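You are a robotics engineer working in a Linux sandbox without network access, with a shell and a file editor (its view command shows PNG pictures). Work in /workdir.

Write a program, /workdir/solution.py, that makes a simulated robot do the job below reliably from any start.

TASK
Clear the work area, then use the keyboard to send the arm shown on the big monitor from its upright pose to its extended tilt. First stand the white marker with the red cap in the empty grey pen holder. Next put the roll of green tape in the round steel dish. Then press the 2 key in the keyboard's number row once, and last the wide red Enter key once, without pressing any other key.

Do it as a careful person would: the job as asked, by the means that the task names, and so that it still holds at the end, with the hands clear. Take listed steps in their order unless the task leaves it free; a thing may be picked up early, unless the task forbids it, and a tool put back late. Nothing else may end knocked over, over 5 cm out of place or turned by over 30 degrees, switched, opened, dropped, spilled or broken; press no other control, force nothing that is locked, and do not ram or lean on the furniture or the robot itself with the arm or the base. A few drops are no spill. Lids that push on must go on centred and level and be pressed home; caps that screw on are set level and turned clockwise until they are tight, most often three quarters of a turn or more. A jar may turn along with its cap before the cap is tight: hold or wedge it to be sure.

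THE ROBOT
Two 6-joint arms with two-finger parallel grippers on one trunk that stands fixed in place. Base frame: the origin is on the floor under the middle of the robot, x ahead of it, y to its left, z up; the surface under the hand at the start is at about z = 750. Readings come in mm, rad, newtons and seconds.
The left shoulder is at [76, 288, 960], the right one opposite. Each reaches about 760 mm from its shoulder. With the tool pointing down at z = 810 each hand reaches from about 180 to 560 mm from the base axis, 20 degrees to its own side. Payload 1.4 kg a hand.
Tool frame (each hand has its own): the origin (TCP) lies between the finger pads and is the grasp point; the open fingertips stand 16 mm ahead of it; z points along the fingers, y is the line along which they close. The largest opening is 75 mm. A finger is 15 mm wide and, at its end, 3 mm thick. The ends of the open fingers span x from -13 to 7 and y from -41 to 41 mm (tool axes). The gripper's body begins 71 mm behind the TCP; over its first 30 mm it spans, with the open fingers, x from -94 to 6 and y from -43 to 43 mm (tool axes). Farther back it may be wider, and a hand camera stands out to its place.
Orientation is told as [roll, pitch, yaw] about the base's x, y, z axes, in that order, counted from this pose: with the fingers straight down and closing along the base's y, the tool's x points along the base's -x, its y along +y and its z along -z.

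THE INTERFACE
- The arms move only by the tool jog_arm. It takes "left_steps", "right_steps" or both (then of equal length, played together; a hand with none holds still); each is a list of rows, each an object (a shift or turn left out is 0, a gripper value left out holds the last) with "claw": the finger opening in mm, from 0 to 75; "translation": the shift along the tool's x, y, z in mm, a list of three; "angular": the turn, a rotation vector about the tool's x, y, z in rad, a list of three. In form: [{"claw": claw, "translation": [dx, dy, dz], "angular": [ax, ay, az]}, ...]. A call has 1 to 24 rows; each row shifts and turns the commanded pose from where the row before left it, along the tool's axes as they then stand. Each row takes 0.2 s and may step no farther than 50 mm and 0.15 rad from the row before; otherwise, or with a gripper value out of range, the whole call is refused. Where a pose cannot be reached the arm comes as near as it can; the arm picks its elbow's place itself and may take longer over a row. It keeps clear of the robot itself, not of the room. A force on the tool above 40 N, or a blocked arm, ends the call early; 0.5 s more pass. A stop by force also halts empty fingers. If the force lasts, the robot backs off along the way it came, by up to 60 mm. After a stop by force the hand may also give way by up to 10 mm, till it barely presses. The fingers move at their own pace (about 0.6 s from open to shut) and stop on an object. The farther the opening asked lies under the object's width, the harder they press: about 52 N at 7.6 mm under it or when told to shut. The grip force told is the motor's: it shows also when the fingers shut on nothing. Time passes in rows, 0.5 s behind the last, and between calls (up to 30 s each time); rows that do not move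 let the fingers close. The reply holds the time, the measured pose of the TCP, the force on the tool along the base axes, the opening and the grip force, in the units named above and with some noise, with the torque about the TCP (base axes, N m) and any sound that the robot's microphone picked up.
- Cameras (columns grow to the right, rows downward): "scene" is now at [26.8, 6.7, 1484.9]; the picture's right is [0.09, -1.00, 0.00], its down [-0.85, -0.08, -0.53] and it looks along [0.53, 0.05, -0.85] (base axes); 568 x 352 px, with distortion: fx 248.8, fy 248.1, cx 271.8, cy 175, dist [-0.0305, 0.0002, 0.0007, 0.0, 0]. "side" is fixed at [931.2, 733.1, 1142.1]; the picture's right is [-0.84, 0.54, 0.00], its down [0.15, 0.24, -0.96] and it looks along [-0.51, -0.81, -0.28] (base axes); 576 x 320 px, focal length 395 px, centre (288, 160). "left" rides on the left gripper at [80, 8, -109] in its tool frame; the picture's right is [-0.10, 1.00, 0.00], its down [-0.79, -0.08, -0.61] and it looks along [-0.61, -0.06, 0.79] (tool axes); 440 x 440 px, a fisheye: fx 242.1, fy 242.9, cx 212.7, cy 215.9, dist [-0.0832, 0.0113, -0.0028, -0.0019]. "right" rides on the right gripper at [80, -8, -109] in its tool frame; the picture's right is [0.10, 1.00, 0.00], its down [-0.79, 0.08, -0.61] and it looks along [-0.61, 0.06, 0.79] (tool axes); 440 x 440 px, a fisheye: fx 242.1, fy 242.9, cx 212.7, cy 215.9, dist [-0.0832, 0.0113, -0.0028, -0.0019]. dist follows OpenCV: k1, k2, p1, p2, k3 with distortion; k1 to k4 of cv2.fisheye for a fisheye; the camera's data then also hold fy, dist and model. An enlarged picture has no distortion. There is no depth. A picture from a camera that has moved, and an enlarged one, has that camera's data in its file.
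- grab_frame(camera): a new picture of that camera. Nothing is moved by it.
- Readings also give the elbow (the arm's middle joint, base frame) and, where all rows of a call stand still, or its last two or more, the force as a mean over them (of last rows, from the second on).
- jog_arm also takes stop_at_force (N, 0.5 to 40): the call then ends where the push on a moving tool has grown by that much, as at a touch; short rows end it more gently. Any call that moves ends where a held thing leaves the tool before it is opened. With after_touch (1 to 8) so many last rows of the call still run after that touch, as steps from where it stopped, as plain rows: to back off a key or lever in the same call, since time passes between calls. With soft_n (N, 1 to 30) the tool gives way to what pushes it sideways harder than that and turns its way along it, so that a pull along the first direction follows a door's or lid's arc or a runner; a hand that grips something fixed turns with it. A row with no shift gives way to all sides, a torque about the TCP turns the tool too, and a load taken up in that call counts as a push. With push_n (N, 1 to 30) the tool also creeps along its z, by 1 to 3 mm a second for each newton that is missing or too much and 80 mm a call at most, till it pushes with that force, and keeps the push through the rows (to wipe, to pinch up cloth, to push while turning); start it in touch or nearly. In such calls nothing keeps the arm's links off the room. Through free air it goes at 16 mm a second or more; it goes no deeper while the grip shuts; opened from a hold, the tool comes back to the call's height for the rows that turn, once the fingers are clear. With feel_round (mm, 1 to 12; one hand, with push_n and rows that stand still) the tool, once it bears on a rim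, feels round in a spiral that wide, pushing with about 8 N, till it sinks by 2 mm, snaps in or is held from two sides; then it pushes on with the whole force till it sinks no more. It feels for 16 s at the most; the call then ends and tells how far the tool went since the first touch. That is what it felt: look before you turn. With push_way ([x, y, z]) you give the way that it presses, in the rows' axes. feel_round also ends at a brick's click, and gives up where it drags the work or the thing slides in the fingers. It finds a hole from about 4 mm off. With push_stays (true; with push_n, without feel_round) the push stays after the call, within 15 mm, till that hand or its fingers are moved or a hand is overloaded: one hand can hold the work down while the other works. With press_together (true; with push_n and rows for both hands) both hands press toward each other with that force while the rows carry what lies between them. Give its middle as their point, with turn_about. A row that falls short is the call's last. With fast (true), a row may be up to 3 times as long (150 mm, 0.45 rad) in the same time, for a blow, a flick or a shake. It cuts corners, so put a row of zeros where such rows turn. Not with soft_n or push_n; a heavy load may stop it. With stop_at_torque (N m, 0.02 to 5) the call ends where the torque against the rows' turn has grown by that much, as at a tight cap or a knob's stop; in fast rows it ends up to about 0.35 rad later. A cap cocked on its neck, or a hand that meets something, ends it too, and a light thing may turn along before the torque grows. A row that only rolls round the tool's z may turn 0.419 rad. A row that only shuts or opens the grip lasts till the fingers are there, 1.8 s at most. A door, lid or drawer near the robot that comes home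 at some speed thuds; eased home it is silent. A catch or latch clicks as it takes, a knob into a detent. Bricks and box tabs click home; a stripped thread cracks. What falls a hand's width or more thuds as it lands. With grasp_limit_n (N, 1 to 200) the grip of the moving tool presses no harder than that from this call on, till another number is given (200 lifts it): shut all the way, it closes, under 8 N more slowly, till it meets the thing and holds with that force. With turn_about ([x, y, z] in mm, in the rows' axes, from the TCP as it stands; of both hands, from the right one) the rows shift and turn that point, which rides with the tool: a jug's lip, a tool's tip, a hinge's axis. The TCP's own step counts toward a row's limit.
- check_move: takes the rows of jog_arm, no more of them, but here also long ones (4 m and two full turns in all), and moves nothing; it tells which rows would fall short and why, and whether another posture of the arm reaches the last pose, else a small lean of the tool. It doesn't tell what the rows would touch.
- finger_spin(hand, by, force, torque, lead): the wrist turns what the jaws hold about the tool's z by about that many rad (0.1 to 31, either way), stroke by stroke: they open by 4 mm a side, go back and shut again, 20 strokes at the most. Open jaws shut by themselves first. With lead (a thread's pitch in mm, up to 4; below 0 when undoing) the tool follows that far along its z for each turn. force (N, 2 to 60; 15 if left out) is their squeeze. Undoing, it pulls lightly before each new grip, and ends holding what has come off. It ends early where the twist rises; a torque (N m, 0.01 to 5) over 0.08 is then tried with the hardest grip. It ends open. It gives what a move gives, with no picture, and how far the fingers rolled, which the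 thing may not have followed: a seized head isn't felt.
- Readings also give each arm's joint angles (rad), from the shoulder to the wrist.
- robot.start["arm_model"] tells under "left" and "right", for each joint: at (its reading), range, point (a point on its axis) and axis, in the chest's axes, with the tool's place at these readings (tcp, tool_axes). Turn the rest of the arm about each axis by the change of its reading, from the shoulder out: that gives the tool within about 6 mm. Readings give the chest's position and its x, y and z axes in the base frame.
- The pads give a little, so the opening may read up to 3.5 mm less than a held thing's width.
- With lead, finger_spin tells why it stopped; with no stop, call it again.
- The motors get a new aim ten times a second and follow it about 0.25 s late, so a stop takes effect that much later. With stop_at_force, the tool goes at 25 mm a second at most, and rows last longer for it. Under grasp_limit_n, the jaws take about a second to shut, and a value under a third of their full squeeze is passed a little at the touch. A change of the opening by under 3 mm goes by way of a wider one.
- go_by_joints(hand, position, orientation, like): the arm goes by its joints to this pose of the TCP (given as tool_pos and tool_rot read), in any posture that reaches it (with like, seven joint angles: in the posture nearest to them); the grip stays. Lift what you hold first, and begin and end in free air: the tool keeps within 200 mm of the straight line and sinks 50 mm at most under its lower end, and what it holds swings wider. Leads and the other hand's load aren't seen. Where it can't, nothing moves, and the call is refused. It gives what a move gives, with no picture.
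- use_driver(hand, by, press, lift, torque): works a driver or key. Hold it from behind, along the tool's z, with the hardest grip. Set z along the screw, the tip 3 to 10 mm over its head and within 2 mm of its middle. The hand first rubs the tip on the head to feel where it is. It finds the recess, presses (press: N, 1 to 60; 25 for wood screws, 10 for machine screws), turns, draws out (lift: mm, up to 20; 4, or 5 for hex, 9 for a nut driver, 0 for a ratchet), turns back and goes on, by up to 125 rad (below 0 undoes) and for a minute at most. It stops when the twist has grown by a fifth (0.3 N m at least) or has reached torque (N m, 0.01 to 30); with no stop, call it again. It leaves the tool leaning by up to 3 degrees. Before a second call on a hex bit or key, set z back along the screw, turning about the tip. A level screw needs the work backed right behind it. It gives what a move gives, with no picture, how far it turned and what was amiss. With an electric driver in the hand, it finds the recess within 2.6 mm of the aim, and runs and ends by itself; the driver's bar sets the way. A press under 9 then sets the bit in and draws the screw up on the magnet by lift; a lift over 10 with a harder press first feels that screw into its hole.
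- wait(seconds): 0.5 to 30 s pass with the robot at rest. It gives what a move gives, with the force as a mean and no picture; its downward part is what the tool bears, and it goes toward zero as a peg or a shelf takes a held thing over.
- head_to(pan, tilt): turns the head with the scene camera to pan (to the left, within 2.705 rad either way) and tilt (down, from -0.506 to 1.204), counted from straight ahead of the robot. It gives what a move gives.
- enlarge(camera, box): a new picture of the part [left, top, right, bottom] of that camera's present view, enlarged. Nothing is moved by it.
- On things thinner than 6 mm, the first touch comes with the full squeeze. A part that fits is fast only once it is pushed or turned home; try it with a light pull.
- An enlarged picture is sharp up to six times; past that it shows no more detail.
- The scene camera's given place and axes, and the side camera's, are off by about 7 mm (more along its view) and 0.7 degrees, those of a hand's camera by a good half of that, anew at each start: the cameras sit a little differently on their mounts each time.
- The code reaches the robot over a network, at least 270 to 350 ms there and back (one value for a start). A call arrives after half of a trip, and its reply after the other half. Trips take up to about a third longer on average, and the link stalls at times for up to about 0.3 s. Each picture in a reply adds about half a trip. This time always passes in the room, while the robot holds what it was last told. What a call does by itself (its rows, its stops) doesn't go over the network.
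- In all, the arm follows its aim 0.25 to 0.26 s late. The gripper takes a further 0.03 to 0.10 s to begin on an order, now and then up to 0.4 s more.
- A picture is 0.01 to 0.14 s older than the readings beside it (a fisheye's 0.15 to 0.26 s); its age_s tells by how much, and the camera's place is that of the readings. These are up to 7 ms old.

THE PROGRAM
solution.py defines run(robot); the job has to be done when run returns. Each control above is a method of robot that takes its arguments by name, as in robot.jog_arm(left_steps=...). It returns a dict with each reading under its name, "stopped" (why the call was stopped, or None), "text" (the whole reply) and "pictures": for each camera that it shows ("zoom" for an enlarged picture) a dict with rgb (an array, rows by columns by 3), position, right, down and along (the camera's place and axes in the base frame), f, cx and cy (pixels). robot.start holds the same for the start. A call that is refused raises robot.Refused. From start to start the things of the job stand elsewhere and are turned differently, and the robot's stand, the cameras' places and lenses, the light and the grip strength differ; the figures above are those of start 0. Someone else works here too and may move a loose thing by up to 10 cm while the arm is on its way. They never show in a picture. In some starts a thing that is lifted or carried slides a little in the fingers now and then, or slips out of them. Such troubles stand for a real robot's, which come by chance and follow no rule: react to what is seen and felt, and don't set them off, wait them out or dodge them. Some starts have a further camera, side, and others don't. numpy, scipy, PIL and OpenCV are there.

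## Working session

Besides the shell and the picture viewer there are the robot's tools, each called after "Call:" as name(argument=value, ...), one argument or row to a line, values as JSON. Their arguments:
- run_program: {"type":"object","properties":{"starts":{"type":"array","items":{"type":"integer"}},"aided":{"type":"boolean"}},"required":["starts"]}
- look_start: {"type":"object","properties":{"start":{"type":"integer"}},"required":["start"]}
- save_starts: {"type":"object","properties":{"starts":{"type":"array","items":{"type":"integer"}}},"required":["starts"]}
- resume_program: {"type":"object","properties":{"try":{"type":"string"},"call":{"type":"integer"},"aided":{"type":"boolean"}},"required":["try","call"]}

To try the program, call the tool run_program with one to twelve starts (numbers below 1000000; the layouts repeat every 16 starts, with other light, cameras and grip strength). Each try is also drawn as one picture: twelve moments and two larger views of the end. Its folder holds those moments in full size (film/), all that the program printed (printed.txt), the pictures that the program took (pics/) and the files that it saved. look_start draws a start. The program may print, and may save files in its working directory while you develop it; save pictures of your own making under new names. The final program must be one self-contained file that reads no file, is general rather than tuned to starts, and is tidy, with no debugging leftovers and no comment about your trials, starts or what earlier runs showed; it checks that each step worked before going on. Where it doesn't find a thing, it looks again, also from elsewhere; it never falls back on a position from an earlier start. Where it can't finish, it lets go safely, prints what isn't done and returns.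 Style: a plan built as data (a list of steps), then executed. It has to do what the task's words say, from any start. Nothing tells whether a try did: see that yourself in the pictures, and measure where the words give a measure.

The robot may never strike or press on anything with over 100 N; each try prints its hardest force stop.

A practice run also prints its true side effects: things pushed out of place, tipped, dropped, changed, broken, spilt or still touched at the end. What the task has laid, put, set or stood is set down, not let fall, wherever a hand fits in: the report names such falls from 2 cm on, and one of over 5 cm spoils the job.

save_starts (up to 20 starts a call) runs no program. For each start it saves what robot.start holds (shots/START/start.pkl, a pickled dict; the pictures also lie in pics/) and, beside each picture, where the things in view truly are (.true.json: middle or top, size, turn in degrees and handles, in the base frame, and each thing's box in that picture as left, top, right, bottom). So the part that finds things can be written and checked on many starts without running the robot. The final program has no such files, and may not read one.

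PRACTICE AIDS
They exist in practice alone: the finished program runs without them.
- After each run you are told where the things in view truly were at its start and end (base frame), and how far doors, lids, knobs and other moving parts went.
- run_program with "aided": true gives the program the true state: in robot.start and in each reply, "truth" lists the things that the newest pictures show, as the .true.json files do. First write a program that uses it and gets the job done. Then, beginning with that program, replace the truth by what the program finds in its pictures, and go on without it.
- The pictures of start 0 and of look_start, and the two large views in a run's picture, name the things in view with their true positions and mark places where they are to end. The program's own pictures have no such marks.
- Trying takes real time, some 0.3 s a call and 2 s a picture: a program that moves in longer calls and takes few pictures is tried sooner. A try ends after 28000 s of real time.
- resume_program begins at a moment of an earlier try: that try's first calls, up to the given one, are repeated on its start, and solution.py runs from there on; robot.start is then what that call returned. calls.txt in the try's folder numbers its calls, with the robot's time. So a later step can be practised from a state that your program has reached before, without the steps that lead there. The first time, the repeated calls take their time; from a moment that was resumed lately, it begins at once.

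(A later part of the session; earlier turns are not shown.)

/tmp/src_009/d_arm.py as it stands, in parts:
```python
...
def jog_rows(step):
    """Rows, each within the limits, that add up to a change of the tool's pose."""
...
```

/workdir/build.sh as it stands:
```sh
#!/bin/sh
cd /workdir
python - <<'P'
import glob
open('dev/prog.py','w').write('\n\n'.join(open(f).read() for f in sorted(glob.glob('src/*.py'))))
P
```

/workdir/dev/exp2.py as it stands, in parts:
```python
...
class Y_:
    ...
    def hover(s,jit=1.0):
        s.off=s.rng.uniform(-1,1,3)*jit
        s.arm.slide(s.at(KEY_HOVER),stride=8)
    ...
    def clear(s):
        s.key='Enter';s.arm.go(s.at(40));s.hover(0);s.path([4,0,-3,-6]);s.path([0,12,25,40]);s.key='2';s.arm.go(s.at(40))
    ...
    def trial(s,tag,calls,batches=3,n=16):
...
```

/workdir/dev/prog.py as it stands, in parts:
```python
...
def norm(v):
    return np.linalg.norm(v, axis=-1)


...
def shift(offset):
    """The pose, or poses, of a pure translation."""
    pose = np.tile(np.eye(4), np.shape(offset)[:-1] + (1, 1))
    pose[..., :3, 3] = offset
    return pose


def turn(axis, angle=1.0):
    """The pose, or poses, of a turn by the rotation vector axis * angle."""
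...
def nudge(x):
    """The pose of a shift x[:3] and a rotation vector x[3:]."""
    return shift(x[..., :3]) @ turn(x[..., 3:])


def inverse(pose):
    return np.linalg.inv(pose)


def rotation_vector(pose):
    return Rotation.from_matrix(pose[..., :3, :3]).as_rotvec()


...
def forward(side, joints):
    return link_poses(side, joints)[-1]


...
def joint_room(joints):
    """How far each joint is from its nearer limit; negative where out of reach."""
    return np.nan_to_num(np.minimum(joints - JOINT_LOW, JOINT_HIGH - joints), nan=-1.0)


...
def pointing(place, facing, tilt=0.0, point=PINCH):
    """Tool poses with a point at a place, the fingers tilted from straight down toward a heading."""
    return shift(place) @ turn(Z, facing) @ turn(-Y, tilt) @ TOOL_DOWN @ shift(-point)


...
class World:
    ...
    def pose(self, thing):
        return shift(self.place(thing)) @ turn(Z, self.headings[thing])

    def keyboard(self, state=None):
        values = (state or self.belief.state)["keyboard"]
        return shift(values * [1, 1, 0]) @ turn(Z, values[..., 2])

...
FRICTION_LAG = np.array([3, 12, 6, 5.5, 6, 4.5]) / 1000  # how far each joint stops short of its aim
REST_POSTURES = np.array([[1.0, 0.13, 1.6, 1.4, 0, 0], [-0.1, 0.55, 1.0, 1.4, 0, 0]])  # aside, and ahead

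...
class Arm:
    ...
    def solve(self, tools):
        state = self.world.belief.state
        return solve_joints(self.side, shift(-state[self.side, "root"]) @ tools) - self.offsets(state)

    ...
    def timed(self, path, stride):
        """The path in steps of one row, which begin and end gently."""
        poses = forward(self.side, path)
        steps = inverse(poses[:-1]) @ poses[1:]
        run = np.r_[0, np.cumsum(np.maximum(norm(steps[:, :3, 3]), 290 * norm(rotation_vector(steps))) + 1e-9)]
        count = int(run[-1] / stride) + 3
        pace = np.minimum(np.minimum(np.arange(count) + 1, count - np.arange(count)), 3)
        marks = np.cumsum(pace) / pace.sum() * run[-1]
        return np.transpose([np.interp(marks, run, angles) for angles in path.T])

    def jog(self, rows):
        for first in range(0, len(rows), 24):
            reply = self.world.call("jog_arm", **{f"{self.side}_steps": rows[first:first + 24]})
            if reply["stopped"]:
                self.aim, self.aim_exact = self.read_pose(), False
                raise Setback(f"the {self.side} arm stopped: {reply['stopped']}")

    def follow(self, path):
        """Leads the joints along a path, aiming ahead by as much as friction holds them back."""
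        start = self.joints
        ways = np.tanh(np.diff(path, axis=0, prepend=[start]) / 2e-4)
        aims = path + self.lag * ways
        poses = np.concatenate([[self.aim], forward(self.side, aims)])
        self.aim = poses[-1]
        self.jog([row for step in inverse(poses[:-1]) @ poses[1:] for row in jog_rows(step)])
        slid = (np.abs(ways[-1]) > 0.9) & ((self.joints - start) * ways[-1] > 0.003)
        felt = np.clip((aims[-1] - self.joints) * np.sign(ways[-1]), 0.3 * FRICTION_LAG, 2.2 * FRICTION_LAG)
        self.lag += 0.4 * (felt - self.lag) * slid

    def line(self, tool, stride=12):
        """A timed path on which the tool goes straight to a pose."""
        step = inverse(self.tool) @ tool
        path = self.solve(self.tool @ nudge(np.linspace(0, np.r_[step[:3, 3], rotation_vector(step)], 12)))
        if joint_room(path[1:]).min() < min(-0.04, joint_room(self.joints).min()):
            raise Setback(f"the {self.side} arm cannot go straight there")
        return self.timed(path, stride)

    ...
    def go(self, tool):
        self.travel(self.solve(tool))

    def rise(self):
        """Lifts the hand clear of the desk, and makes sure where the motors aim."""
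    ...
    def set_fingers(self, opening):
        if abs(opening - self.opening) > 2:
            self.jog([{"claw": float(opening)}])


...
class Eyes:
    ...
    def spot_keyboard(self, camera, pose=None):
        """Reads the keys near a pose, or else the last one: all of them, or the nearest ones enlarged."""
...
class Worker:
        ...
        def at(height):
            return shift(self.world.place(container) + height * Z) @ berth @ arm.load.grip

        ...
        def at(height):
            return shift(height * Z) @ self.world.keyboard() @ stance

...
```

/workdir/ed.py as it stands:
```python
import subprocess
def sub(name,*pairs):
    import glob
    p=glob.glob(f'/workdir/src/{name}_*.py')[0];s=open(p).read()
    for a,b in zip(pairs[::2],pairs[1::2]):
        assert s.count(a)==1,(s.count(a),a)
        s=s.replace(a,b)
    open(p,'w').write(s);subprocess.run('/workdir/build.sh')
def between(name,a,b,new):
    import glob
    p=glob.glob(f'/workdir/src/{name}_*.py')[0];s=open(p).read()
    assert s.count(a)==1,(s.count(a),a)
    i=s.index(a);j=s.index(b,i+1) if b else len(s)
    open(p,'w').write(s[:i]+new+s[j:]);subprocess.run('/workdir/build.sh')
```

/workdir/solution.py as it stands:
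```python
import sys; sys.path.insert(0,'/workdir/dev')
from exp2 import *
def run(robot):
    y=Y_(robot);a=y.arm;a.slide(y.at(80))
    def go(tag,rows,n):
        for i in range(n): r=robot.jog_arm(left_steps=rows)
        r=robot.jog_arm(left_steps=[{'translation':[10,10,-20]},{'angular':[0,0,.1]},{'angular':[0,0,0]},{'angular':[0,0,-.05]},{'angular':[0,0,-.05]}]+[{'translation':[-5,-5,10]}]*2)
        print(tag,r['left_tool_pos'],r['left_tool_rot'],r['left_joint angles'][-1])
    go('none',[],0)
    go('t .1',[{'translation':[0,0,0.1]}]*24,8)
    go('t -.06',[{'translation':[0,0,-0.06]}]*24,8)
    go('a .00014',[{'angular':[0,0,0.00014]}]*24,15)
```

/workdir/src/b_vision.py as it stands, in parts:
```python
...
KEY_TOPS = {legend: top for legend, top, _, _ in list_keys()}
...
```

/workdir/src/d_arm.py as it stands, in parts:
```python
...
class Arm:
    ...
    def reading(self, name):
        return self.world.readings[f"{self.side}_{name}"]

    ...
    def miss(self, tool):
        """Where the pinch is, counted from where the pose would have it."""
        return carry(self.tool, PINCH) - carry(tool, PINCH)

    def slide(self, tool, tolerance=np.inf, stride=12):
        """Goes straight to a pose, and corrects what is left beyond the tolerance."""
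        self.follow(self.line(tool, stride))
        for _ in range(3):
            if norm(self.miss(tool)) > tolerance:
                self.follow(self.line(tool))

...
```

```bash
cd /workdir && cat dev/exp2.py dev/snap.py; grep -n "def jog_rows" -A12 runs/009_start100/solution.py; cat src/c_world.py
```

```text
import sys; sys.path.insert(0,'/workdir/dev')
from snap import *
np.set_printoptions(precision=1,suppress=True,linewidth=200)
class Y_:
    def __init__(s,robot,path='/workdir/dev/snap_011_start18_184.pkl'):
        s.robot=robot;s.w=w=restore(robot,path);s.st={}
        for k in('2','Enter'): s.arm,s.st[k]=w.choose_stance(k)
        s.key='2';s.rng=np.random.default_rng(1);s.ims=[];robot.head_to(pan=0,tilt=0.4);s.off=np.zeros(3)
    def at(s,h): return shift(h*Z+s.off)@s.w.world.keyboard()@s.st[s.key]
    def hover(s,jit=1.0):
        s.off=s.rng.uniform(-1,1,3)*jit
        s.arm.slide(s.at(KEY_HOVER),stride=8)
    def path(s,hs):
        s.w.world.sounds.clear();s.arm.follow(s.arm.solve(np.array([s.at(h) for h in hs])))
        return sum(x.count('click') for x in s.w.world.sounds)
    def term(s,tag):
        im=np.array(s.robot.enlarge(camera='scene',box=[226,220,266,238])['pictures']['zoom']['rgb'])[:,:,::-1]
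        im=im[180:215].copy();cv2.putText(im,tag,(400,33),0,.5,(0,255,255));s.ims.append(im);cv2.imwrite('term.png',cv2.resize(np.vstack(s.ims),None,fx=2,fy=2,interpolation=cv2.INTER_CUBIC))
    def clear(s):
        s.key='Enter';s.arm.go(s.at(40));s.hover(0);s.path([4,0,-3,-6]);s.path([0,12,25,40]);s.key='2';s.arm.go(s.at(40))
    def count(s,tag):
        s.term(tag);im=s.ims[-1][16:27,:395].min(2)>110
        return (np.nonzero(im.any(0))[0].max()-218)/6.42
    def trial(s,tag,calls,batches=3,n=16):
        out=[]
        for b in range(batches):
            c=0
            for i in range(n):
                s.hover()
                for hs in calls: c+=hs(s) if callable(hs) else s.path(hs)
            out.append(f'{s.count(tag):.1f}/{c}');s.clear()
        print(tag,n,out,flush=True)
"""snap.py RUN CALL: replays a log up to a call and pickles the worker's knowledge."""
import sys,pickle
sys.path.insert(0,'/workdir/dev')
import prog
from prog import *
class Stop(BaseException): pass
class Rep:
    class Refused(Exception): pass
    def __init__(s,L,n): s.L=L;s.i=0;s.n=n;s.start=L[0][2]
    def __getattr__(s,name):
        def f(**k):
            if s.i==s.n: raise Stop
            s.i+=1;c,a,r=s.L[s.i];assert c==name,(s.i,c,name)
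            if s.i==s.n: s.aims=[(a.aim.copy(),a.lag.copy()) for a in s.w.arms]
            return r
        return f
def restore(robot,path):
    S=pickle.load(open(path,'rb'))
    class R: start=S['start']
    w=Worker(R);W=w.world;W.robot=robot;W.readings.update(S['readings']);W.belief.estimate=S['estimate']
    W.headings={t:S['headings'][t.name] for t in THINGS if t.name in S['headings']};W.keyboard_known=True;W.holder_filled=S['filled']
    w.eyes.frames=S['frames'];w.calibrated=list(w.arms)
    for a,(aim,lag) in zip(w.arms,S['aims']): a.aim,a.lag,a.aim_exact=aim,lag,True
    return w
if __name__=='__main__':
    L=pickle.load(open(f'/workdir/runs/{sys.argv[1]}/log.pkl','rb'));rep=Rep(L,int(sys.argv[2]))
    init=Worker.__init__
    def grab(s,r): init(s,r);rep.w=s
    Worker.__init__=grab
    try: prog.run(rep)
    except Stop: pass
    w=rep.w;W=w.world
    pickle.dump(dict(start=rep.start,readings=W.readings,estimate=W.belief.estimate,headings={t.name:h for t,h in W.headings.items()},filled=W.holder_filled,frames=w.eyes.frames,aims=rep.aims),open(f'/workdir/dev/snap_{sys.argv[1]}_{sys.argv[2]}.pkl','wb'))
890:def jog_rows(step):
891-    """Rows, each within the limits, that add up to a change of the tool's pose."""
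892-    whole = np.r_[step[:3, 3], rotation_vector(step)]
893-    count = int(max(norm(whole[:3]) / 48, norm(whole[3:]) / 0.145)) + 1
894-    poses = nudge(np.linspace(0, whole, count + 1))
895-    return [{"translation": part[:3, 3].tolist(), "angular": rotation_vector(part).tolist()}
896-            for part in inverse(poses[:-1]) @ poses[1:]]
897-
898-
899-@dataclass
900-class Load:
901-    """A thing in a hand."""
902-    handling: "Handling"
# ---------------------------------------------------------------- what is known

class Belief:
    """A Kalman filter over the errors of arms and cameras and the places of the things."""

    def __init__(self):
        self.spreads = {("scene", "mount"): [7, 7, 10, 0.013, 0.013, 0.013],
                        ("scene", "root"): [3, 3, 3],
                        ("scene", "play"): [0.5, 0.5, 0.5, 0.002, 0.002, 0.002],
                        "keyboard": [1, 1, 0.01], **{thing: [1, 1, 1] for thing in THINGS}}
        for side in SIDES:
            self.spreads.update({(side, "mount"): [4, 4, 4, 0.007, 0.007, 0.007],
                                 (side, "root"): [8, 8, 8],
                                 (side, "joints"): np.radians([1, 1, 1, 2.5, 2, 2]),
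                                 (side, "play"): np.radians([0.15] * 6)})
        ends = np.cumsum([len(spread) for spread in self.spreads.values()])
        self.slots = {name: np.arange(end - len(spread), end) for (name, spread), end in zip(self.spreads.items(), ends)}
        self.estimate = np.zeros(ends[-1]), np.diag(np.concatenate(list(self.spreads.values())) ** 2)

    @property
    def state(self):
        return self.split(self.estimate[0])

    def split(self, values):
        return {name: values[..., slot] for name, slot in self.slots.items()}

    def renewed(self, estimate, name, value, spread):
        """The estimate with all knowledge about one part replaced."""
        mean, covariance = (part.copy() for part in estimate)
        slot = self.slots[name]
        covariance[slot, :] = covariance[:, slot] = 0
        mean[slot], covariance[slot, slot] = value, np.square(spread)
        return mean, covariance

    def corrected(self, estimate, misfit):
        """The estimate that also makes misfit(state) small, and how much the two disagreed."""
        prior, covariance = estimate
        scale = np.sqrt(np.diag(covariance))
        weights = np.linalg.inv(covariance / np.outer(scale, scale))
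        probes = 1e-4 * np.vstack([np.zeros(len(prior)), np.eye(len(prior))])
        x = np.zeros(len(prior))
        for _ in range(4):
            misfits = misfit(self.split(prior + (x + probes) * scale)).reshape(len(probes), -1)
            slopes = (misfits[1:] - misfits[0]).T / 1e-4
            target = slopes @ x - misfits[0]
            remaining = np.linalg.inv(weights + slopes.T @ slopes)
            x = remaining @ slopes.T @ target
        discord = x @ weights @ x + np.sum((target - slopes @ x) ** 2)
        return (prior + x * scale, remaining * np.outer(scale, scale)), discord

    def observe(self, camera, misfit, changes=()):
        """Takes in a sighting; of the changes (name, value, spread, price) one is assumed if it pays."""
        before = self.renewed(self.estimate, (camera, "play"), 0, self.spreads[camera, "play"])
        options = [(*self.corrected(before, misfit), 0)]
        options += [(*self.corrected(self.renewed(before, *change), misfit), price) for *change, price in changes]
        self.estimate = min(options, key=lambda option: option[1] + option[2])[0]


class World:
    """The robot's newest readings, and where things are believed to be."""

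    def __init__(self, robot):
        self.robot, self.readings = robot, dict(robot.start)
        self.belief = Belief()
        self.headings = {}  # of the things that are known to rest somewhere
        self.keyboard_known = self.holder_filled = False
        self.sounds = []
        self.random = np.random.default_rng(0)

    def call(self, control, **arguments):
        try:
            reply = getattr(self.robot, control)(**arguments)
        except self.robot.Refused as refusal:
            raise Setback(f"{control} was refused: {refusal}") from refusal
        self.readings.update(reply)
        if reply.get("heard"):
            self.sounds.append(reply["heard"])
        return reply

    def place(self, thing):
        return self.belief.state[thing]

    def pose(self, thing):
        return shift(self.place(thing)) @ turn(Z, self.headings[thing])

    def keyboard(self, state=None):
        values = (state or self.belief.state)["keyboard"]
        return shift(values * [1, 1, 0]) @ turn(Z, values[..., 2])

    def beside_keyboard(self, points):
        """How far points are from the keyboard as seen from above; negative over it."""
        return box_distance(carry(inverse(self.keyboard()), points)[..., :2], *np.array(KEYBOARD_BOX)[:, :2])

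    def note_thing(self, view, thing, pose):
        seen = carry(inverse(view.pose), pose[:3, 3])
        ray = np.outer(unit(seen), unit(seen))
        weights = (np.eye(3) - ray) / 0.8 + ray / (0.012 * norm(seen))

        def misfit(state):
            return ((inverse(view.locate(state)) @ shift(state[thing]))[..., :3, 3] - seen) @ weights

        on_desk = np.append(pose[:2, 3], DESK_Z + thing.height)
        moved, raised = (thing, on_desk, [100, 100, thing.footing], 20), (thing, on_desk, [100, 100, 25], 35)
        self.belief.observe(view.camera, misfit, [moved, raised])
        self.headings[thing] = heading(view.locate(self.belief.state) @ inverse(view.pose) @ pose)

    def note_laid(self, thing, pose):
        self.belief.estimate = self.belief.renewed(self.belief.estimate, thing, pose[:3, 3], [10, 10, 3])
        self.headings[thing] = heading(pose)

    def note_keyboard(self, view, tops, rays, pose):
        def misfit(state):
            return np.cross(carry(inverse(view.locate(state)) @ self.keyboard(state), tops), rays) / 0.5

        self.belief.observe(view.camera, misfit, [("keyboard", [*pose[:2, 3], heading(pose)], [100, 100, 0.5], 30)])
        self.keyboard_known = True

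    def note_fingertips(self, arm, in_camera):
        def misfit(state):
            return (carry(arm.mount @ nudge(state[arm.side, "mount"]), in_camera) - FINGERTIPS) / 0.4

        self.belief.observe(arm.side, misfit)

    def clearance(self, points, spared=None):
        """How far points are from the desk, the robot's trunk and all known things but one."""
        gaps = [points[..., 2] - DESK_Z, box_distance(points, *SHELF), segment_distance(points, *NECK) - 70]
        if self.keyboard_known:
            gaps.append(keyboard_distance(carry(inverse(self.keyboard()), points)))
        for thing in self.headings:
            local = carry(inverse(self.pose(thing)), points)
            gaps.append(ring_distance(local, (-130, 130), (-200, -thing.height)))  # what it rests on
            if thing is not spared:
                gaps.append(thing.distance(local))
            if thing is HOLDER and self.holder_filled:
                gaps.append(ring_distance(local, (-50, 50), (50, 2 * MARKER_HALF - thing.height)))
        return np.min(gaps, 0)
```

```bash
cd /workdir && python - <<'P'
from ed import *
sub('d','''REST_POSTURES = np''','''ROW_GRAIN = np.repeat([0.1, np.radians(0.01)], 3)        # to which the robot rounds a row's shift and turn
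REST_POSTURES = np''',
'''    def follow(self, path):''','''    def rows_to(self, pose):
        """Rows, each within the limits, that take the motors' aim on to a pose."""
        whole = as_nudge(inverse(self.aim) @ pose)
        count = int(max(norm(whole[:3]) / 48, norm(whole[3:]) / 0.145)) + 1
        for waypoint in self.aim @ nudge(np.linspace(0, whole, count + 1)[1:]):
            row = np.round(as_nudge(inverse(self.aim) @ waypoint) / ROW_GRAIN) * ROW_GRAIN
            self.aim = self.aim @ nudge(row)
            yield {"translation": row[:3].tolist(), "angular": row[3:].tolist()}

    def follow(self, path):''',
'''        poses = np.concatenate([[self.aim], forward(self.side, aims)])
        self.aim = poses[-1]
        self.jog([row for step in inverse(poses[:-1]) @ poses[1:] for row in jog_rows(step)])
''','''        self.jog([row for pose in forward(self.side, aims) for row in self.rows_to(pose)])
''',
'''        step = inverse(self.tool) @ tool
        path = self.solve(self.tool @ nudge(np.linspace(0, np.r_[step[:3, 3], rotation_vector(step)], 12)))
''','''        path = self.solve(self.tool @ nudge(np.linspace(0, as_nudge(inverse(self.tool) @ tool), 12)))
''',
'''        steps = inverse(poses[:-1]) @ poses[1:]
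        run = np.r_[0, np.cumsum(np.maximum(norm(steps[:, :3, 3]), 290 * norm(rotation_vector(steps))) + 1e-9)]
''','''        steps = as_nudge(inverse(poses[:-1]) @ poses[1:])
        run = np.r_[0, np.cumsum(np.maximum(norm(steps[:, :3]), 290 * norm(steps[:, 3:])) + 1e-9)]
''')
P
grep -n "rotation_vector" src/*.py dev/*.py | grep -v "dev/prog.py"
```

```text
src/a_geometry.py:67:def rotation_vector(pose):
dev/exp_keys.py:3:from prog import nudge,inverse,jog_rows,shift,rotation_vector
```

```bash
cd /workdir && python - <<'P'
from ed import *
sub('a','''def inverse(pose):
    return np.linalg.inv(pose)


def rotation_vector(pose):
    return Rotation.from_matrix(pose[..., :3, :3]).as_rotvec()
''','''def as_nudge(pose):
    return np.concatenate([pose[..., :3, 3], Rotation.from_matrix(pose[..., :3, :3]).as_rotvec()], -1)


def inverse(pose):
    return np.linalg.inv(pose)
''')
P
grep -n "rotation_vector\|jog_rows" dev/prog.py dev/harness.py
cat > solution.py <<'P'
import sys; sys.path.insert(0,'/workdir/dev')
from exp2 import *
def run(robot):
    y=Y_(robot)
    y.arm.rise();y.arm.set_fingers(0);y.arm.go(y.at(40));y.clear()
    y.trial('V0',[[4.6,1.25,-2.1,-5.5,-5.9,3,12]],batches=3)
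    y.trial('split',[[4.6,1.25,-2.1,-5.5],[3,12]],batches=3)
    y.trial('slowup',[[4.6,1.25,-2.1,-5.5,-5.9,-4,-2,0,3,12]],batches=3)
    y.trial('slowdown',[[4,1.5,0,-1.5,-3,-4.5,-5.5,-5.9,3,12]],batches=3)
P
tail -3 runs/011_start18/calls.txt; sed -n 180,188p runs/011_start18/calls.txt | cut -c1-160
```

```text
252 420.7 s head_to
253 421.1 s grab_frame
254 421.6 s enlarge
180 315.1 s wait
181 315.4 s grab_frame
182 317.6 s jog_arm
183 319.0 s wait
184 319.3 s grab_frame
185 322.3 s jog_arm
186 324.2 s jog_arm
187 327.9 s jog_arm
188 329.6 s head_to
```

Call:
resume_program(
  try="011_start18",
  call=184,
)

```text
start 18: the program ran to its end; ended at 1297 s after 512 calls; force stops 0; side effects: none; picture: runs/025_start18/film.png
truly, at the start (base frame, mm): marker pen middle [528.0, -340.0, 759.0], turned -47.0 degrees; pen holder middle [509.0, -90.0, 797.0], turned -75.0 degrees; insulating tape middle [646.0, 3.0, 775.0], turned -90.0 degrees; steel parts dish middle [645.0, 240.0, 771.0], turned -90.0 degrees; two key middle [521.0, 396.0, 786.0], slid to -0.0 (shut 0.0, open 4.0); enter key middle [483.0, 180.0, 783.0], slid to -0.0 (shut 0.0, open 4.0); bolt middle [350.0, -520.0, 759.0], turned -10.0 degrees; bolt middle [340.0, -555.0, 759.0], turned 7.0 degrees; nut middle [425.0, -515.0, 754.0], turned -90.0 degrees; run switch middle [417.0, -611.0, 794.0], turned to -22.0 degrees (shut -22.0, open 22.0); nut middle [435.0, -545.0, 754.0], turned -70.0 degrees; washer middle [470.0, -520.0, 751.0], turned -90.0 degrees; washer middle [490.0, -550.0, 751.0], turned -90.0 degrees; motor test jig middle [435.0, -660.0, 780.0], turned -90.0 degrees; test disc middle [435.0, -700.0, 822.0], turned to -0.0 degrees (shut 0.0,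 open 360.0); supply lead middle [620.0, -531.0, 753.0]
truly, at the end (base frame, mm): marker pen middle [511.0, -95.0, 821.0], turned 90.0 degrees; pen holder middle [509.0, -90.0, 797.0], turned -75.0 degrees; insulating tape middle [642.0, 240.0, 773.0], turned -75.0 degrees; steel parts dish middle [645.0, 240.0, 771.0], turned -90.0 degrees; two key middle [522.0, 396.0, 786.0], slid to -0.0 (shut 0.0, open 4.0); enter key middle [484.0, 180.0, 783.0], slid to -0.0 (shut 0.0, open 4.0); three key middle [522.0, 377.0, 786.0], slid to -0.0 (shut 0.0, open 4.0); letter w key middle [503.0, 387.0, 784.0], slid to -0.0 (shut 0.0, open 4.0); one key middle [522.0, 415.0, 786.0], slid to -0.0 (shut 0.0, open 4.0); f one key middle [547.0, 396.0, 788.0], slid to -0.0 (shut 0.0, open 4.0); letter q key middle [503.0, 406.0, 784.0], slid to -0.0 (shut 0.0, open 4.0); f two key middle [547.0, 377.0, 788.0], slid to -0.0 (shut 0.0, open 4.0); letter e key middle [503.0, 368.0, 784.0], slid to -0.0 (shut 0.0, open 4.0); four key middle [522.0, 358.0, 786.0], slid to -0.0 (shut 0.0, open 4.0); letter a key middle [484.0, 401.0, 783.0], slid to -0.0 (shut 0.0, open 4.0); letter s key middle [484.0, 382.0, 783.0], slid to -0.0 (shut 0.0, open 4.0)
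truly, parts that move: two key slides from 0 (shut) to 4 (open) mm: -0 at the start, -0 to 3.6 on the way, -0 at the end; enter key slides from 0 (shut) to 4 (open) mm: -0 at the start, -0 to 3.6 on the way, -0 at the end; run switch turns from -22 (shut) to 22 (open) degrees: -22 at the start, -22 to -22 on the way, -22 at the end; test disc turns from 0 (shut) to 360 (open) degrees: -0 at the start, -0 to -0 on the way, -0 at the end; three key slides from 0 (shut) to 4 (open) mm: -0 at the start, -0 to -0 on the way, -0 at the end; one key slides from 0 (shut) to 4 (open) mm: -0 at the start, -0 to -0 on the way, -0 at the end; letter w key slides from 0 (shut) to 4 (open) mm: -0 at the start, -0 to -0 on the way, -0 at the end; letter q key slides from 0 (shut) to 4 (open) mm: -0 at the start, -0 to -0 on the way, -0 at the end
V0 16 ['15.9/16', '15.9/16', '17.0/18']
split 16 ['18.1/16', '15.9/16', '15.9/18']
slowup 16 ['18.1/17', '15.9/16', '15.9/16']
slowdown 16 ['15.9/16', '15.9/16', '15.9/16']
```

```bash
cd /workdir && cat > solution.py <<'P'
import sys; sys.path.insert(0,'/workdir/dev')
from exp2 import *
def run(robot):
    y=Y_(robot)
    y.arm.rise();y.arm.set_fingers(0);y.arm.go(y.at(40));y.clear()
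    f=open('all.txt','w')
    for b in range(8):
        n=0
        for i in range(14):
            y.hover(1.2)
            c1=y.path([4.6,1.25,-2.1,-5.5]);m=y.arm.miss(y.at(0))+y.off;F=np.array(y.arm.reading('contact_force'));n1=round(y.count('d'))
            c2=y.path([3,12]);n2=round(y.count('u'));y.ims=y.ims[-6:]
            line=f'{b} {i} off {y.off} at {m} F {F} clicks {c1} {c2} typed {n1-n} {n2-n1}'
            print(line,file=f,flush=True)
            if (c1,c2,n1-n,n2-n1)!=(1,0,1,0): print(line)
            n=n2
        y.clear()
P
```

```text
(no output)
```

Call:
resume_program(
  try="011_start18",
  call=184,
)

```text
start 18: the program ran to its end; ended at 1048 s after 608 calls; force stops 0; side effects: none; picture: runs/026_start18/film.png
truly, at the start (base frame, mm): marker pen middle [528.0, -340.0, 759.0], turned -47.0 degrees; pen holder middle [509.0, -90.0, 797.0], turned -75.0 degrees; insulating tape middle [646.0, 3.0, 775.0], turned -90.0 degrees; steel parts dish middle [645.0, 240.0, 771.0], turned -90.0 degrees; two key middle [521.0, 396.0, 786.0], slid to -0.0 (shut 0.0, open 4.0); enter key middle [483.0, 180.0, 783.0], slid to -0.0 (shut 0.0, open 4.0); bolt middle [350.0, -520.0, 759.0], turned -10.0 degrees; bolt middle [340.0, -555.0, 759.0], turned 7.0 degrees; nut middle [425.0, -515.0, 754.0], turned -90.0 degrees; run switch middle [417.0, -611.0, 794.0], turned to -22.0 degrees (shut -22.0, open 22.0); nut middle [435.0, -545.0, 754.0], turned -70.0 degrees; washer middle [470.0, -520.0, 751.0], turned -90.0 degrees; washer middle [490.0, -550.0, 751.0], turned -90.0 degrees; motor test jig middle [435.0, -660.0, 780.0], turned -90.0 degrees; test disc middle [435.0, -700.0, 822.0], turned to -0.0 degrees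 (shut 0.0, open 360.0); supply lead middle [620.0, -531.0, 753.0]
truly, at the end (base frame, mm): marker pen middle [511.0, -95.0, 821.0], turned 90.0 degrees; pen holder middle [509.0, -90.0, 797.0], turned -75.0 degrees; insulating tape middle [642.0, 240.0, 773.0], turned -75.0 degrees; steel parts dish middle [645.0, 240.0, 771.0], turned -90.0 degrees; two key middle [523.0, 396.0, 786.0], slid to -0.0 (shut 0.0, open 4.0); enter key middle [484.0, 180.0, 783.0], slid to -0.0 (shut 0.0, open 4.0); three key middle [523.0, 377.0, 786.0], slid to -0.0 (shut 0.0, open 4.0); letter w key middle [504.0, 387.0, 784.0], slid to -0.0 (shut 0.0, open 4.0); one key middle [523.0, 415.0, 786.0], slid to -0.0 (shut 0.0, open 4.0); letter q key middle [504.0, 406.0, 784.0], slid to -0.0 (shut 0.0, open 4.0); f one key middle [547.0, 396.0, 788.0], slid to -0.0 (shut 0.0, open 4.0); f two key middle [547.0, 377.0, 788.0], slid to -0.0 (shut 0.0, open 4.0); letter e key middle [504.0, 368.0, 784.0], slid to -0.0 (shut 0.0, open 4.0); four key middle [523.0, 358.0, 786.0], slid to -0.0 (shut 0.0, open 4.0); letter a key middle [485.0, 401.0, 783.0], slid to -0.0 (shut 0.0, open 4.0); letter s key middle [485.0, 382.0, 783.0], slid to -0.0 (shut 0.0, open 4.0)
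truly, parts that move: two key slides from 0 (shut) to 4 (open) mm: -0 at the start, -0 to 3.6 on the way, -0 at the end; enter key slides from 0 (shut) to 4 (open) mm: -0 at the start, -0 to 3.6 on the way, -0 at the end; run switch turns from -22 (shut) to 22 (open) degrees: -22 at the start, -22 to -22 on the way, -22 at the end; test disc turns from 0 (shut) to 360 (open) degrees: -0 at the start, -0 to -0 on the way, -0 at the end; three key slides from 0 (shut) to 4 (open) mm: -0 at the start, -0 to -0 on the way, -0 at the end; one key slides from 0 (shut) to 4 (open) mm: -0 at the start, -0 to -0 on the way, -0 at the end; letter w key slides from 0 (shut) to 4 (open) mm: -0 at the start, -0 to -0 on the way, -0 at the end; letter q key slides from 0 (shut) to 4 (open) mm: -0 at the start, -0 to -0 on the way, -0 at the end
0 3 off [-0.4  0.7 -0.5] at [-2.   0.  -2.8] F [-3.4 -1.3  4.9] clicks 2 0 typed 1 0
0 9 off [ 0.  -0.9  0.3] at [-0.2 -0.7 -2.7] F [0.3 0.1 4.6] clicks 1 0 typed 2 0
2 1 off [-0.9  0.3 -0.3] at [-0.1  0.8 -2.5] F [ 0.8 -0.4  4.5] clicks 3 0 typed 1 0
2 2 off [ 0.5  0.4 -0.2] at [-0.6  0.3 -2.6] F [-0.4 -0.6  4.2] clicks 2 0 typed 1 0
2 3 off [0.9 0.3 0.7] at [ 0.9  0.8 -2.7] F [-2.5 -0.6  5.6] clicks 1 0 typed 2 0
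4 3 off [-0.3  0.6 -1.1] at [-0.6 -0.2 -3.1] F [ 0.6 -0.1  6. ] clicks 2 0 typed 1 0
4 5 off [-0.9 -0.7  0.1] at [-1.6 -0.4 -2.7] F [-2.6 -0.5  4.8] clicks 1 0 typed 3 0
4 9 off [-1.   1.1  0.1] at [-2.1  0.6 -3.1] F [-2.  -0.9  7. ] clicks 2 0 typed 1 0
5 5 off [ 0.2 -0.6 -0.6] at [ 0.5  0.5 -2.8] F [-0.8 -0.6  6.1] clicks 2 0 typed 1 0
5 7 off [ 0.4  0.3 -1.1] at [ 0.5  0.5 -2.8] F [ 1.1 -0.6  7.6] clicks 2 0 typed 1 0
6 3 off [ 0.3  0.3 -1.1] at [ 0.5 -0.1 -2.7] F [-0.3 -0.2  5.3] clicks 2 0 typed 1 0
6 10 off [-0.  -0.2  0.2] at [-0.6 -0.8 -2.6] F [-0.8  0.2  3.3] clicks 1 0 typed 2 0
7 11 off [ 1.   0.  -0.5] at [ 0.6  0.2 -2.6] F [-0.9  0.4  4.9] clicks 2 0 typed 1 0
```

```bash
cd /workdir && cat > solution.py <<'P'
import sys; sys.path.insert(0,'/workdir/dev')
from exp2 import *
def run(robot):
    y=Y_(robot)
    y.arm.rise();y.arm.set_fingers(0);y.arm.go(y.at(40));y.clear()
    y.trial('slowdown',[[4,1.5,0,-1.5,-3,-4.5,-5.5,-5.9,3,12]],batches=8)
    y.trial('slowdown split',[[4,1.5,0,-1.5,-3,-4.5,-5.5],[3,12]],batches=5)
    y.trial('veryslow',[[4,*np.linspace(2,-5.9,11),3,12]],batches=5)
    y.trial('V0 shallow',[[6.1,2.75,-0.6,-4,-4.4,3,12]],batches=5)
P
head -30 runs/026_start18/all.txt
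```

```text
0 0 off [ 1.1 -0.5 -0.2] at [-0.3  0.1 -2.5] F [ 1.  -0.6  5.1] clicks 1 0 typed 1 0
0 1 off [ 0.8 -0.2  0.1] at [-1.  -1.1 -2.3] F [-1.  -0.5  5.1] clicks 1 0 typed 1 0
0 2 off [-1.1  0.6  0.1] at [-1.5  1.1 -2.1] F [ 0.9 -0.8  3.5] clicks 1 0 typed 1 0
0 3 off [-0.4  0.7 -0.5] at [-2.   0.  -2.8] F [-3.4 -1.3  4.9] clicks 2 0 typed 1 0
0 4 off [-0.1 -0.9 -0.2] at [-0.5 -0.3 -2.6] F [-3.8 -0.5  4.9] clicks 1 0 typed 1 0
0 5 off [-0.7 -0.6  0.6] at [-2.9 -0.6 -2.9] F [2.8 0.1 6.7] clicks 1 0 typed 1 0
0 6 off [-0.5 -0.   1.2] at [-0.5  1.  -2.7] F [-5.4 -1.1  5.5] clicks 1 0 typed 1 0
0 7 off [1.1 0.5 0.1] at [ 0.8 -0.2 -2.6] F [-1.2  0.6  5.3] clicks 1 0 typed 1 0
0 8 off [-0.5 -0.8  1.1] at [-2.  -0.2 -2.5] F [-0.4  0.1  3.9] clicks 1 0 typed 1 0
0 9 off [ 0.  -0.9  0.3] at [-0.2 -0.7 -2.7] F [0.3 0.1 4.6] clicks 1 0 typed 2 0
0 10 off [0.7 0.3 1. ] at [ 0.6  0.5 -2.5] F [-0.4  0.8  5.4] clicks 1 0 typed 1 0
0 11 off [-1.1  0.1 -0.1] at [-0.7 -0.1 -2.4] F [3.1 0.8 3.6] clicks 1 0 typed 1 0
0 12 off [-1.1  0.3  0.8] at [-1.4 -0.6 -2.6] F [0.6 0.1 4. ] clicks 1 0 typed 1 0
0 13 off [ 0.2 -0.6  0.8] at [-1.1 -0.5 -2.4] F [ 1.4 -0.3  3.7] clicks 1 0 typed 1 0
1 0 off [-0.8  0.8  0.4] at [-1.1  0.5 -2.4] F [-1.3  0.3  3.7] clicks 1 0 typed 1 0
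1 1 off [ 0.7 -0.7  0.7] at [-0.5 -0.5 -2.6] F [-0.7 -0.5  5.5] clicks 1 0 typed 1 0
1 2 off [-0.7 -1.   0.9] at [-3.3 -0.3 -2.7] F [-3.1 -0.4  4.4] clicks 1 0 typed 1 0
1 3 off [ 0.9  0.9 -0.1] at [-1.7  1.4 -2.7] F [-4.2 -0.5  3.7] clicks 1 0 typed 1 0
1 4 off [-0.5 -1.2  0.3] at [-2.9 -1.5 -2.8] F [-2.5  0.6  4.9] clicks 1 0 typed 1 0
1 5 off [ 0.5  0.8 -0.5] at [-0.6 -0.5 -2.8] F [0.1 0.  8.3] clicks 1 0 typed 1 0
1 6 off [-0.7  0.3  0.7] at [-2.6 -0.5 -2.8] F [0.2 0.  4.2] clicks 1 0 typed 1 0
1 7 off [ 1.1 -0.8 -0. ] at [-0.2 -0.4 -2.5] F [-1.1  0.1  4.9] clicks 1 0 typed 1 0
1 8 off [ 0.9 -0.2  0.2] at [ 0.3  0.7 -2.4] F [1.4 0.6 3.3] clicks 1 0 typed 1 0
1 9 off [-1.1  0.4  1. ] at [-3.4 -0.2 -2.7] F [-1.3  0.1  4.8] clicks 1 0 typed 1 0
1 10 off [0.8 0.9 0.4] at [ 0.6  0.2 -2.6] F [-1.9 -0.7  5.1] clicks 1 0 typed 1 0
1 11 off [-0.6  0.6 -0.7] at [-1.8 -0.1 -2.8] F [ 0.  -0.6  6.1] clicks 1 0 typed 1 0
1 12 off [ 0.8 -1.   0.8] at [-1.5 -1.1 -2.7] F [-2.3  0.4  3.7] clicks 1 0 typed 1 0
1 13 off [-0.8 -0.3 -0.4] at [ 0.3 -1.1 -2.4] F [-2.1  0.1  4.1] clicks 1 0 typed 1 0
2 0 off [-1.2 -0.6 -0.2] at [-2.1 -0.7 -2.6] F [-1.3  0.5  4.9] clicks 1 0 typed 1 0
2 1 off [-0.9  0.3 -0.3] at [-0.1  0.8 -2.5] F [ 0.8 -0.4  4.5] clicks 3 0 typed 1 0
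```

Call:
resume_program(
  try="011_start18",
  call=184,
)

```text
start 18: the program ran to its end; ended at 2296 s after 962 calls; force stops 0; side effects: none; picture: runs/027_start18/film.png
truly, at the start (base frame, mm): marker pen middle [528.0, -340.0, 759.0], turned -47.0 degrees; pen holder middle [509.0, -90.0, 797.0], turned -75.0 degrees; insulating tape middle [646.0, 3.0, 775.0], turned -90.0 degrees; steel parts dish middle [645.0, 240.0, 771.0], turned -90.0 degrees; two key middle [521.0, 396.0, 786.0], slid to -0.0 (shut 0.0, open 4.0); enter key middle [483.0, 180.0, 783.0], slid to -0.0 (shut 0.0, open 4.0); bolt middle [350.0, -520.0, 759.0], turned -10.0 degrees; bolt middle [340.0, -555.0, 759.0], turned 7.0 degrees; nut middle [425.0, -515.0, 754.0], turned -90.0 degrees; run switch middle [417.0, -611.0, 794.0], turned to -22.0 degrees (shut -22.0, open 22.0); nut middle [435.0, -545.0, 754.0], turned -70.0 degrees; washer middle [470.0, -520.0, 751.0], turned -90.0 degrees; washer middle [490.0, -550.0, 751.0], turned -90.0 degrees; motor test jig middle [435.0, -660.0, 780.0], turned -90.0 degrees; test disc middle [435.0, -700.0, 822.0], turned to -0.0 degrees (shut 0.0, open 360.0); supply lead middle [620.0, -531.0, 753.0]
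truly, at the end (base frame, mm): marker pen middle [511.0, -95.0, 821.0], turned 90.0 degrees; pen holder middle [509.0, -90.0, 797.0], turned -75.0 degrees; insulating tape middle [642.0, 240.0, 773.0], turned -75.0 degrees; steel parts dish middle [645.0, 240.0, 771.0], turned -90.0 degrees; two key middle [523.0, 396.0, 786.0], slid to -0.0 (shut 0.0, open 4.0); enter key middle [484.0, 180.0, 783.0], slid to -0.0 (shut 0.0, open 4.0); three key middle [523.0, 377.0, 786.0], slid to -0.0 (shut 0.0, open 4.0); letter w key middle [504.0, 387.0, 784.0], slid to -0.0 (shut 0.0, open 4.0); letter q key middle [504.0, 406.0, 784.0], slid to -0.0 (shut 0.0, open 4.0); one key middle [523.0, 415.0, 786.0], slid to -0.0 (shut 0.0, open 4.0); f one key middle [548.0, 396.0, 788.0], slid to -0.0 (shut 0.0, open 4.0); letter e key middle [504.0, 368.0, 784.0], slid to -0.0 (shut 0.0, open 4.0); f two key middle [548.0, 377.0, 788.0], slid to -0.0 (shut 0.0, open 4.0); letter a key middle [485.0, 401.0, 783.0], slid to -0.0 (shut 0.0, open 4.0); four key middle [523.0, 358.0, 786.0], slid to -0.0 (shut 0.0, open 4.0); letter s key middle [485.0, 382.0, 783.0], slid to -0.0 (shut 0.0, open 4.0)
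truly, parts that move: two key slides from 0 (shut) to 4 (open) mm: -0 at the start, -0 to 3.6 on the way, -0 at the end; enter key slides from 0 (shut) to 4 (open) mm: -0 at the start, -0 to 3.6 on the way, -0 at the end; run switch turns from -22 (shut) to 22 (open) degrees: -22 at the start, -22 to -22 on the way, -22 at the end; test disc turns from 0 (shut) to 360 (open) degrees: -0 at the start, -0 to -0 on the way, -0 at the end; three key slides from 0 (shut) to 4 (open) mm: -0 at the start, -0 to -0 on the way, -0 at the end; one key slides from 0 (shut) to 4 (open) mm: -0 at the start, -0 to -0 on the way, -0 at the end; letter w key slides from 0 (shut) to 4 (open) mm: -0 at the start, -0 to -0 on the way, -0 at the end; letter q key slides from 0 (shut) to 4 (open) mm: -0 at the start, -0 to -0 on the way, -0 at the end
slowdown 16 ['15.9/16', '15.9/17', '15.9/16', '19.9/16', '15.9/16', '15.9/17', '16.8/16', '15.9/16']
slowdown split 16 ['16.8/18', '18.1/16', '16.8/16', '18.1/17', '18.1/18']
veryslow 16 ['15.9/16', '15.9/16', '15.9/16', '16.8/16', '15.9/17']
V0 shallow 16 ['15.9/17', '15.9/17', '15.9/16', '16.8/17', '15.9/16']
```

```bash
cd /workdir && cat > /tmp/t.py <<'P'
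import sys; sys.path.insert(0,'/workdir/dev')
from exp2 import *
class R:
    def head_to(s,**k): pass
y=Y_(R())
for k,st in y.st.items():
    z=st[:3,2];print(k,y.arm.side,'tilt',np.degrees(np.arccos(-z[2])),'facing',np.degrees(np.arctan2(z[1],z[0])))
    y.key=k;print(y.arm.solve(y.at(0)).round(2).tolist())
    f=np.arctan2(z[1],z[0])
    for t in(0,10,42):
        s=shift(KEY_TOPS[k]) @ turn(Z, f) @ pointing(-1.5 * X, 0.0, np.radians(t), KEY_CORNER)
        print(t,joint_room(y.arm.solve(y.w.world.keyboard()@s)).round(2).tolist())
P
python /tmp/t.py; grep -n "KEY_TOPS\b" src/b_vision.py | head; grep -n "def keyboard_distance" -B22 -A8 src/b_vision.py
```

```text
2 left tilt 24.99999999999999 facing 105.00000000000001
[0.21, 0.69, 1.62, 0.39, -0.0, -0.09]
0 [2.18, 0.67, 0.0, 0.15, 1.4, 1.92]
10 [2.18, 0.96, 0.55, 0.59, 1.41, 1.91]
42 [2.2, 1.36, 0.77, 1.32, 1.4, 1.92]
Enter left tilt 24.99999999999999 facing 74.99999999999999
[-0.27, 0.59, 1.81, 0.3, 0.02, -0.05]
0 [2.14, 0.89, 0.45, 0.38, 1.4, 1.95]
10 [2.14, 1.09, 0.81, 0.71, 1.4, 1.95]
42 [2.13, 1.36, 0.61, 1.24, 1.41, 1.95]
364:KEY_TOPS = {legend: top for legend, top, _, _ in list_keys()}
436:        enter = KEY_TOPS["Enter"]
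358-        for legend, width, colour in row:
359-            if colour:
360-                yield legend, np.array([(left + width / 2) * KEY_PITCH, y, z]), width * KEY_PITCH, colour
361-            left += width
362-
363-
364-KEY_TOPS = {legend: top for legend, top, _, _ in list_keys()}
365-LETTER_KEYS = np.array([top for legend, top, _, _ in list_keys() if len(legend) == 1])
366-LEGIBLE_KEYS = np.array([top for legend, top, width, _ in list_keys() if 0 < len(legend) <= width / 5.5])
367-
368-
369-def on_keys(x, y):
370-    return vectors(x, y, np.interp(y, [row[0] for row in KEY_ROWS], [row[1] for row in KEY_ROWS]))
371-
372-
373-def legible_letters(cameras):
374-    """How many letters appear large to a hand's camera, for its poses in the keyboard's frame."""
375-    toward = cameras[..., None, :3, 3] - LETTER_KEYS
376-    in_view = (unit(toward) * cameras[..., None, :3, 2]).sum(-1) < -0.6
377-    return (in_view & (toward[..., 2] / norm(toward) ** 2 > 0.0022)).sum(-1)
378-
379-
380:def keyboard_distance(points):
381-    return box_distance(points - on_keys(0, points[..., 1]) * Z, *KEYBOARD_BOX)
382-
383-
384-def chart_window(top, half, detail, margin=0):
385-    """The slice around a key in a chart of the keyboard with detail pixels per mm."""
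386-    left, upper = np.round(((top[:2] - CHART_CORNER) * [1, -1] - half) * detail).astype(int)
387-    width, height = np.round(2 * (np.array(half) + margin) * detail).astype(int)
388-    return np.s_[upper:upper + height, left:left + width]
```

```bash
cd /workdir && cat >> dev/exp2.py <<'P'
    def stance(s,tilt,roll=0,dx=-1.5,dy=0,claw=0,df=0):
        z=s.st0[:3,2];f=np.arctan2(z[1],z[0])+np.radians(df)
        s.st['2']=shift(KEY_TOPS['2'])@turn(Z,f)@shift([dx,dy,0])@turn(X,np.radians(roll))@pointing(ORIGIN,0.0,np.radians(tilt),KEY_CORNER)
        s.arm.go(s.at(40));s.arm.jog([{'claw':20.}]);s.arm.jog([{'claw':float(claw)}])
        for h in (40,20,8,8):
            s.arm.slide(s.at(h),stride=6);s.w.eyes.spot_keyboard(s.arm.side)
        print('stance',tilt,roll,dx,dy,claw,'opening',s.arm.opening,s.arm.reading('grasp_force'),end=' ')
WIGGLE=[4,1,-2,-4.5,-6,-7,-5.5,-7,-5.5,-7,-5.5,-7,-5.5,-7,-6,-6,3,12]
P
cat > solution.py <<'P'
import sys; sys.path.insert(0,'/workdir/dev')
from exp2 import *
def run(robot):
    y=Y_(robot);y.st0=y.st['2']
    y.arm.rise();y.arm.set_fingers(0);y.arm.go(y.at(40));y.clear()
    for k in [dict(tilt=25),dict(tilt=25,claw=3.5),dict(tilt=25,roll=10),dict(tilt=40),dict(tilt=10)]:
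        y.stance(**k);y.trial('',[WIGGLE],batches=4,n=12)
P
```

```text
(no output)
```

Call:
resume_program(
  try="011_start18",
  call=184,
)

```text
start 18: the program ran to its end; ended at 2115 s after 681 calls; force stops 0; side effects: none; picture: runs/028_start18/film.png
truly, at the start (base frame, mm): marker pen middle [528.0, -340.0, 759.0], turned -47.0 degrees; pen holder middle [509.0, -90.0, 797.0], turned -75.0 degrees; insulating tape middle [646.0, 3.0, 775.0], turned -90.0 degrees; steel parts dish middle [645.0, 240.0, 771.0], turned -90.0 degrees; two key middle [521.0, 396.0, 786.0], slid to -0.0 (shut 0.0, open 4.0); enter key middle [483.0, 180.0, 783.0], slid to -0.0 (shut 0.0, open 4.0); bolt middle [350.0, -520.0, 759.0], turned -10.0 degrees; bolt middle [340.0, -555.0, 759.0], turned 7.0 degrees; nut middle [425.0, -515.0, 754.0], turned -90.0 degrees; run switch middle [417.0, -611.0, 794.0], turned to -22.0 degrees (shut -22.0, open 22.0); nut middle [435.0, -545.0, 754.0], turned -70.0 degrees; washer middle [470.0, -520.0, 751.0], turned -90.0 degrees; washer middle [490.0, -550.0, 751.0], turned -90.0 degrees; motor test jig middle [435.0, -660.0, 780.0], turned -90.0 degrees; test disc middle [435.0, -700.0, 822.0], turned to -0.0 degrees (shut 0.0, open 360.0); supply lead middle [620.0, -531.0, 753.0]
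truly, at the end (base frame, mm): marker pen middle [511.0, -95.0, 821.0], turned 90.0 degrees; pen holder middle [509.0, -90.0, 797.0], turned -75.0 degrees; insulating tape middle [642.0, 240.0, 773.0], turned -75.0 degrees; steel parts dish middle [645.0, 240.0, 771.0], turned -90.0 degrees; two key middle [529.0, 397.0, 786.0], slid to -0.0 (shut 0.0, open 4.0); enter key middle [486.0, 181.0, 783.0], slid to -0.0 (shut 0.0, open 4.0); three key middle [528.0, 378.0, 786.0], slid to -0.0 (shut 0.0, open 4.0); f one key middle [553.0, 397.0, 788.0], slid to -0.0 (shut 0.0, open 4.0); one key middle [529.0, 416.0, 786.0], slid to -0.0 (shut 0.0, open 4.0); letter w key middle [509.0, 388.0, 784.0], slid to -0.0 (shut 0.0, open 4.0); f two key middle [553.0, 378.0, 788.0], slid to -0.0 (shut 0.0, open 4.0); letter q key middle [510.0, 407.0, 784.0], slid to -0.0 (shut 0.0, open 4.0); letter e key middle [509.0, 369.0, 784.0], slid to -0.0 (shut 0.0, open 4.0); four key middle [528.0, 359.0, 786.0], slid to -0.0 (shut 0.0, open 4.0); backtick key middle [529.0, 435.0, 786.0], slid to -0.0 (shut 0.0, open 4.0); f three key middle [553.0, 359.0, 788.0], slid to -0.0 (shut 0.0, open 4.0)
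truly, parts that move: two key slides from 0 (shut) to 4 (open) mm: -0 at the start, -0 to -0 on the way, -0 at the end; enter key slides from 0 (shut) to 4 (open) mm: -0 at the start, -0 to 3.6 on the way, -0 at the end; run switch turns from -22 (shut) to 22 (open) degrees: -22 at the start, -22 to -22 on the way, -22 at the end; test disc turns from 0 (shut) to 360 (open) degrees: -0 at the start, -0 to -0 on the way, -0 at the end; three key slides from 0 (shut) to 4 (open) mm: -0 at the start, -0 to -0 on the way, -0 at the end; one key slides from 0 (shut) to 4 (open) mm: -0 at the start, -0 to -0 on the way, -0 at the end; letter w key slides from 0 (shut) to 4 (open) mm: -0 at the start, -0 to -0 on the way, -0 at the end; letter q key slides from 0 (shut) to 4 (open) mm: -0 at the start, -0 to -0 on the way, -0 at the end
stance 25 0 -1.5 0 0 opening 0.0 40.5  12 ['10.7/12', '10.7/12', '10.7/12', '10.7/12']
stance 25 0 -1.5 0 3.5 opening 4.0 0.1  12 ['10.7/13', '10.7/12', '10.7/12', '10.7/13']
stance 25 10 -1.5 0 0 opening 0.0 40.1  12 ['10.7/12', '10.7/12', '10.7/13', '10.7/12']
stance 40 0 -1.5 0 0 opening 0.0 40.3  12 ['10.7/14', '10.7/12', '10.7/12', '10.7/12']
stance 10 0 -1.5 0 0 opening 0.0 40.2  12 ['10.7/13', '10.7/12', '10.7/12', '10.7/13']
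```

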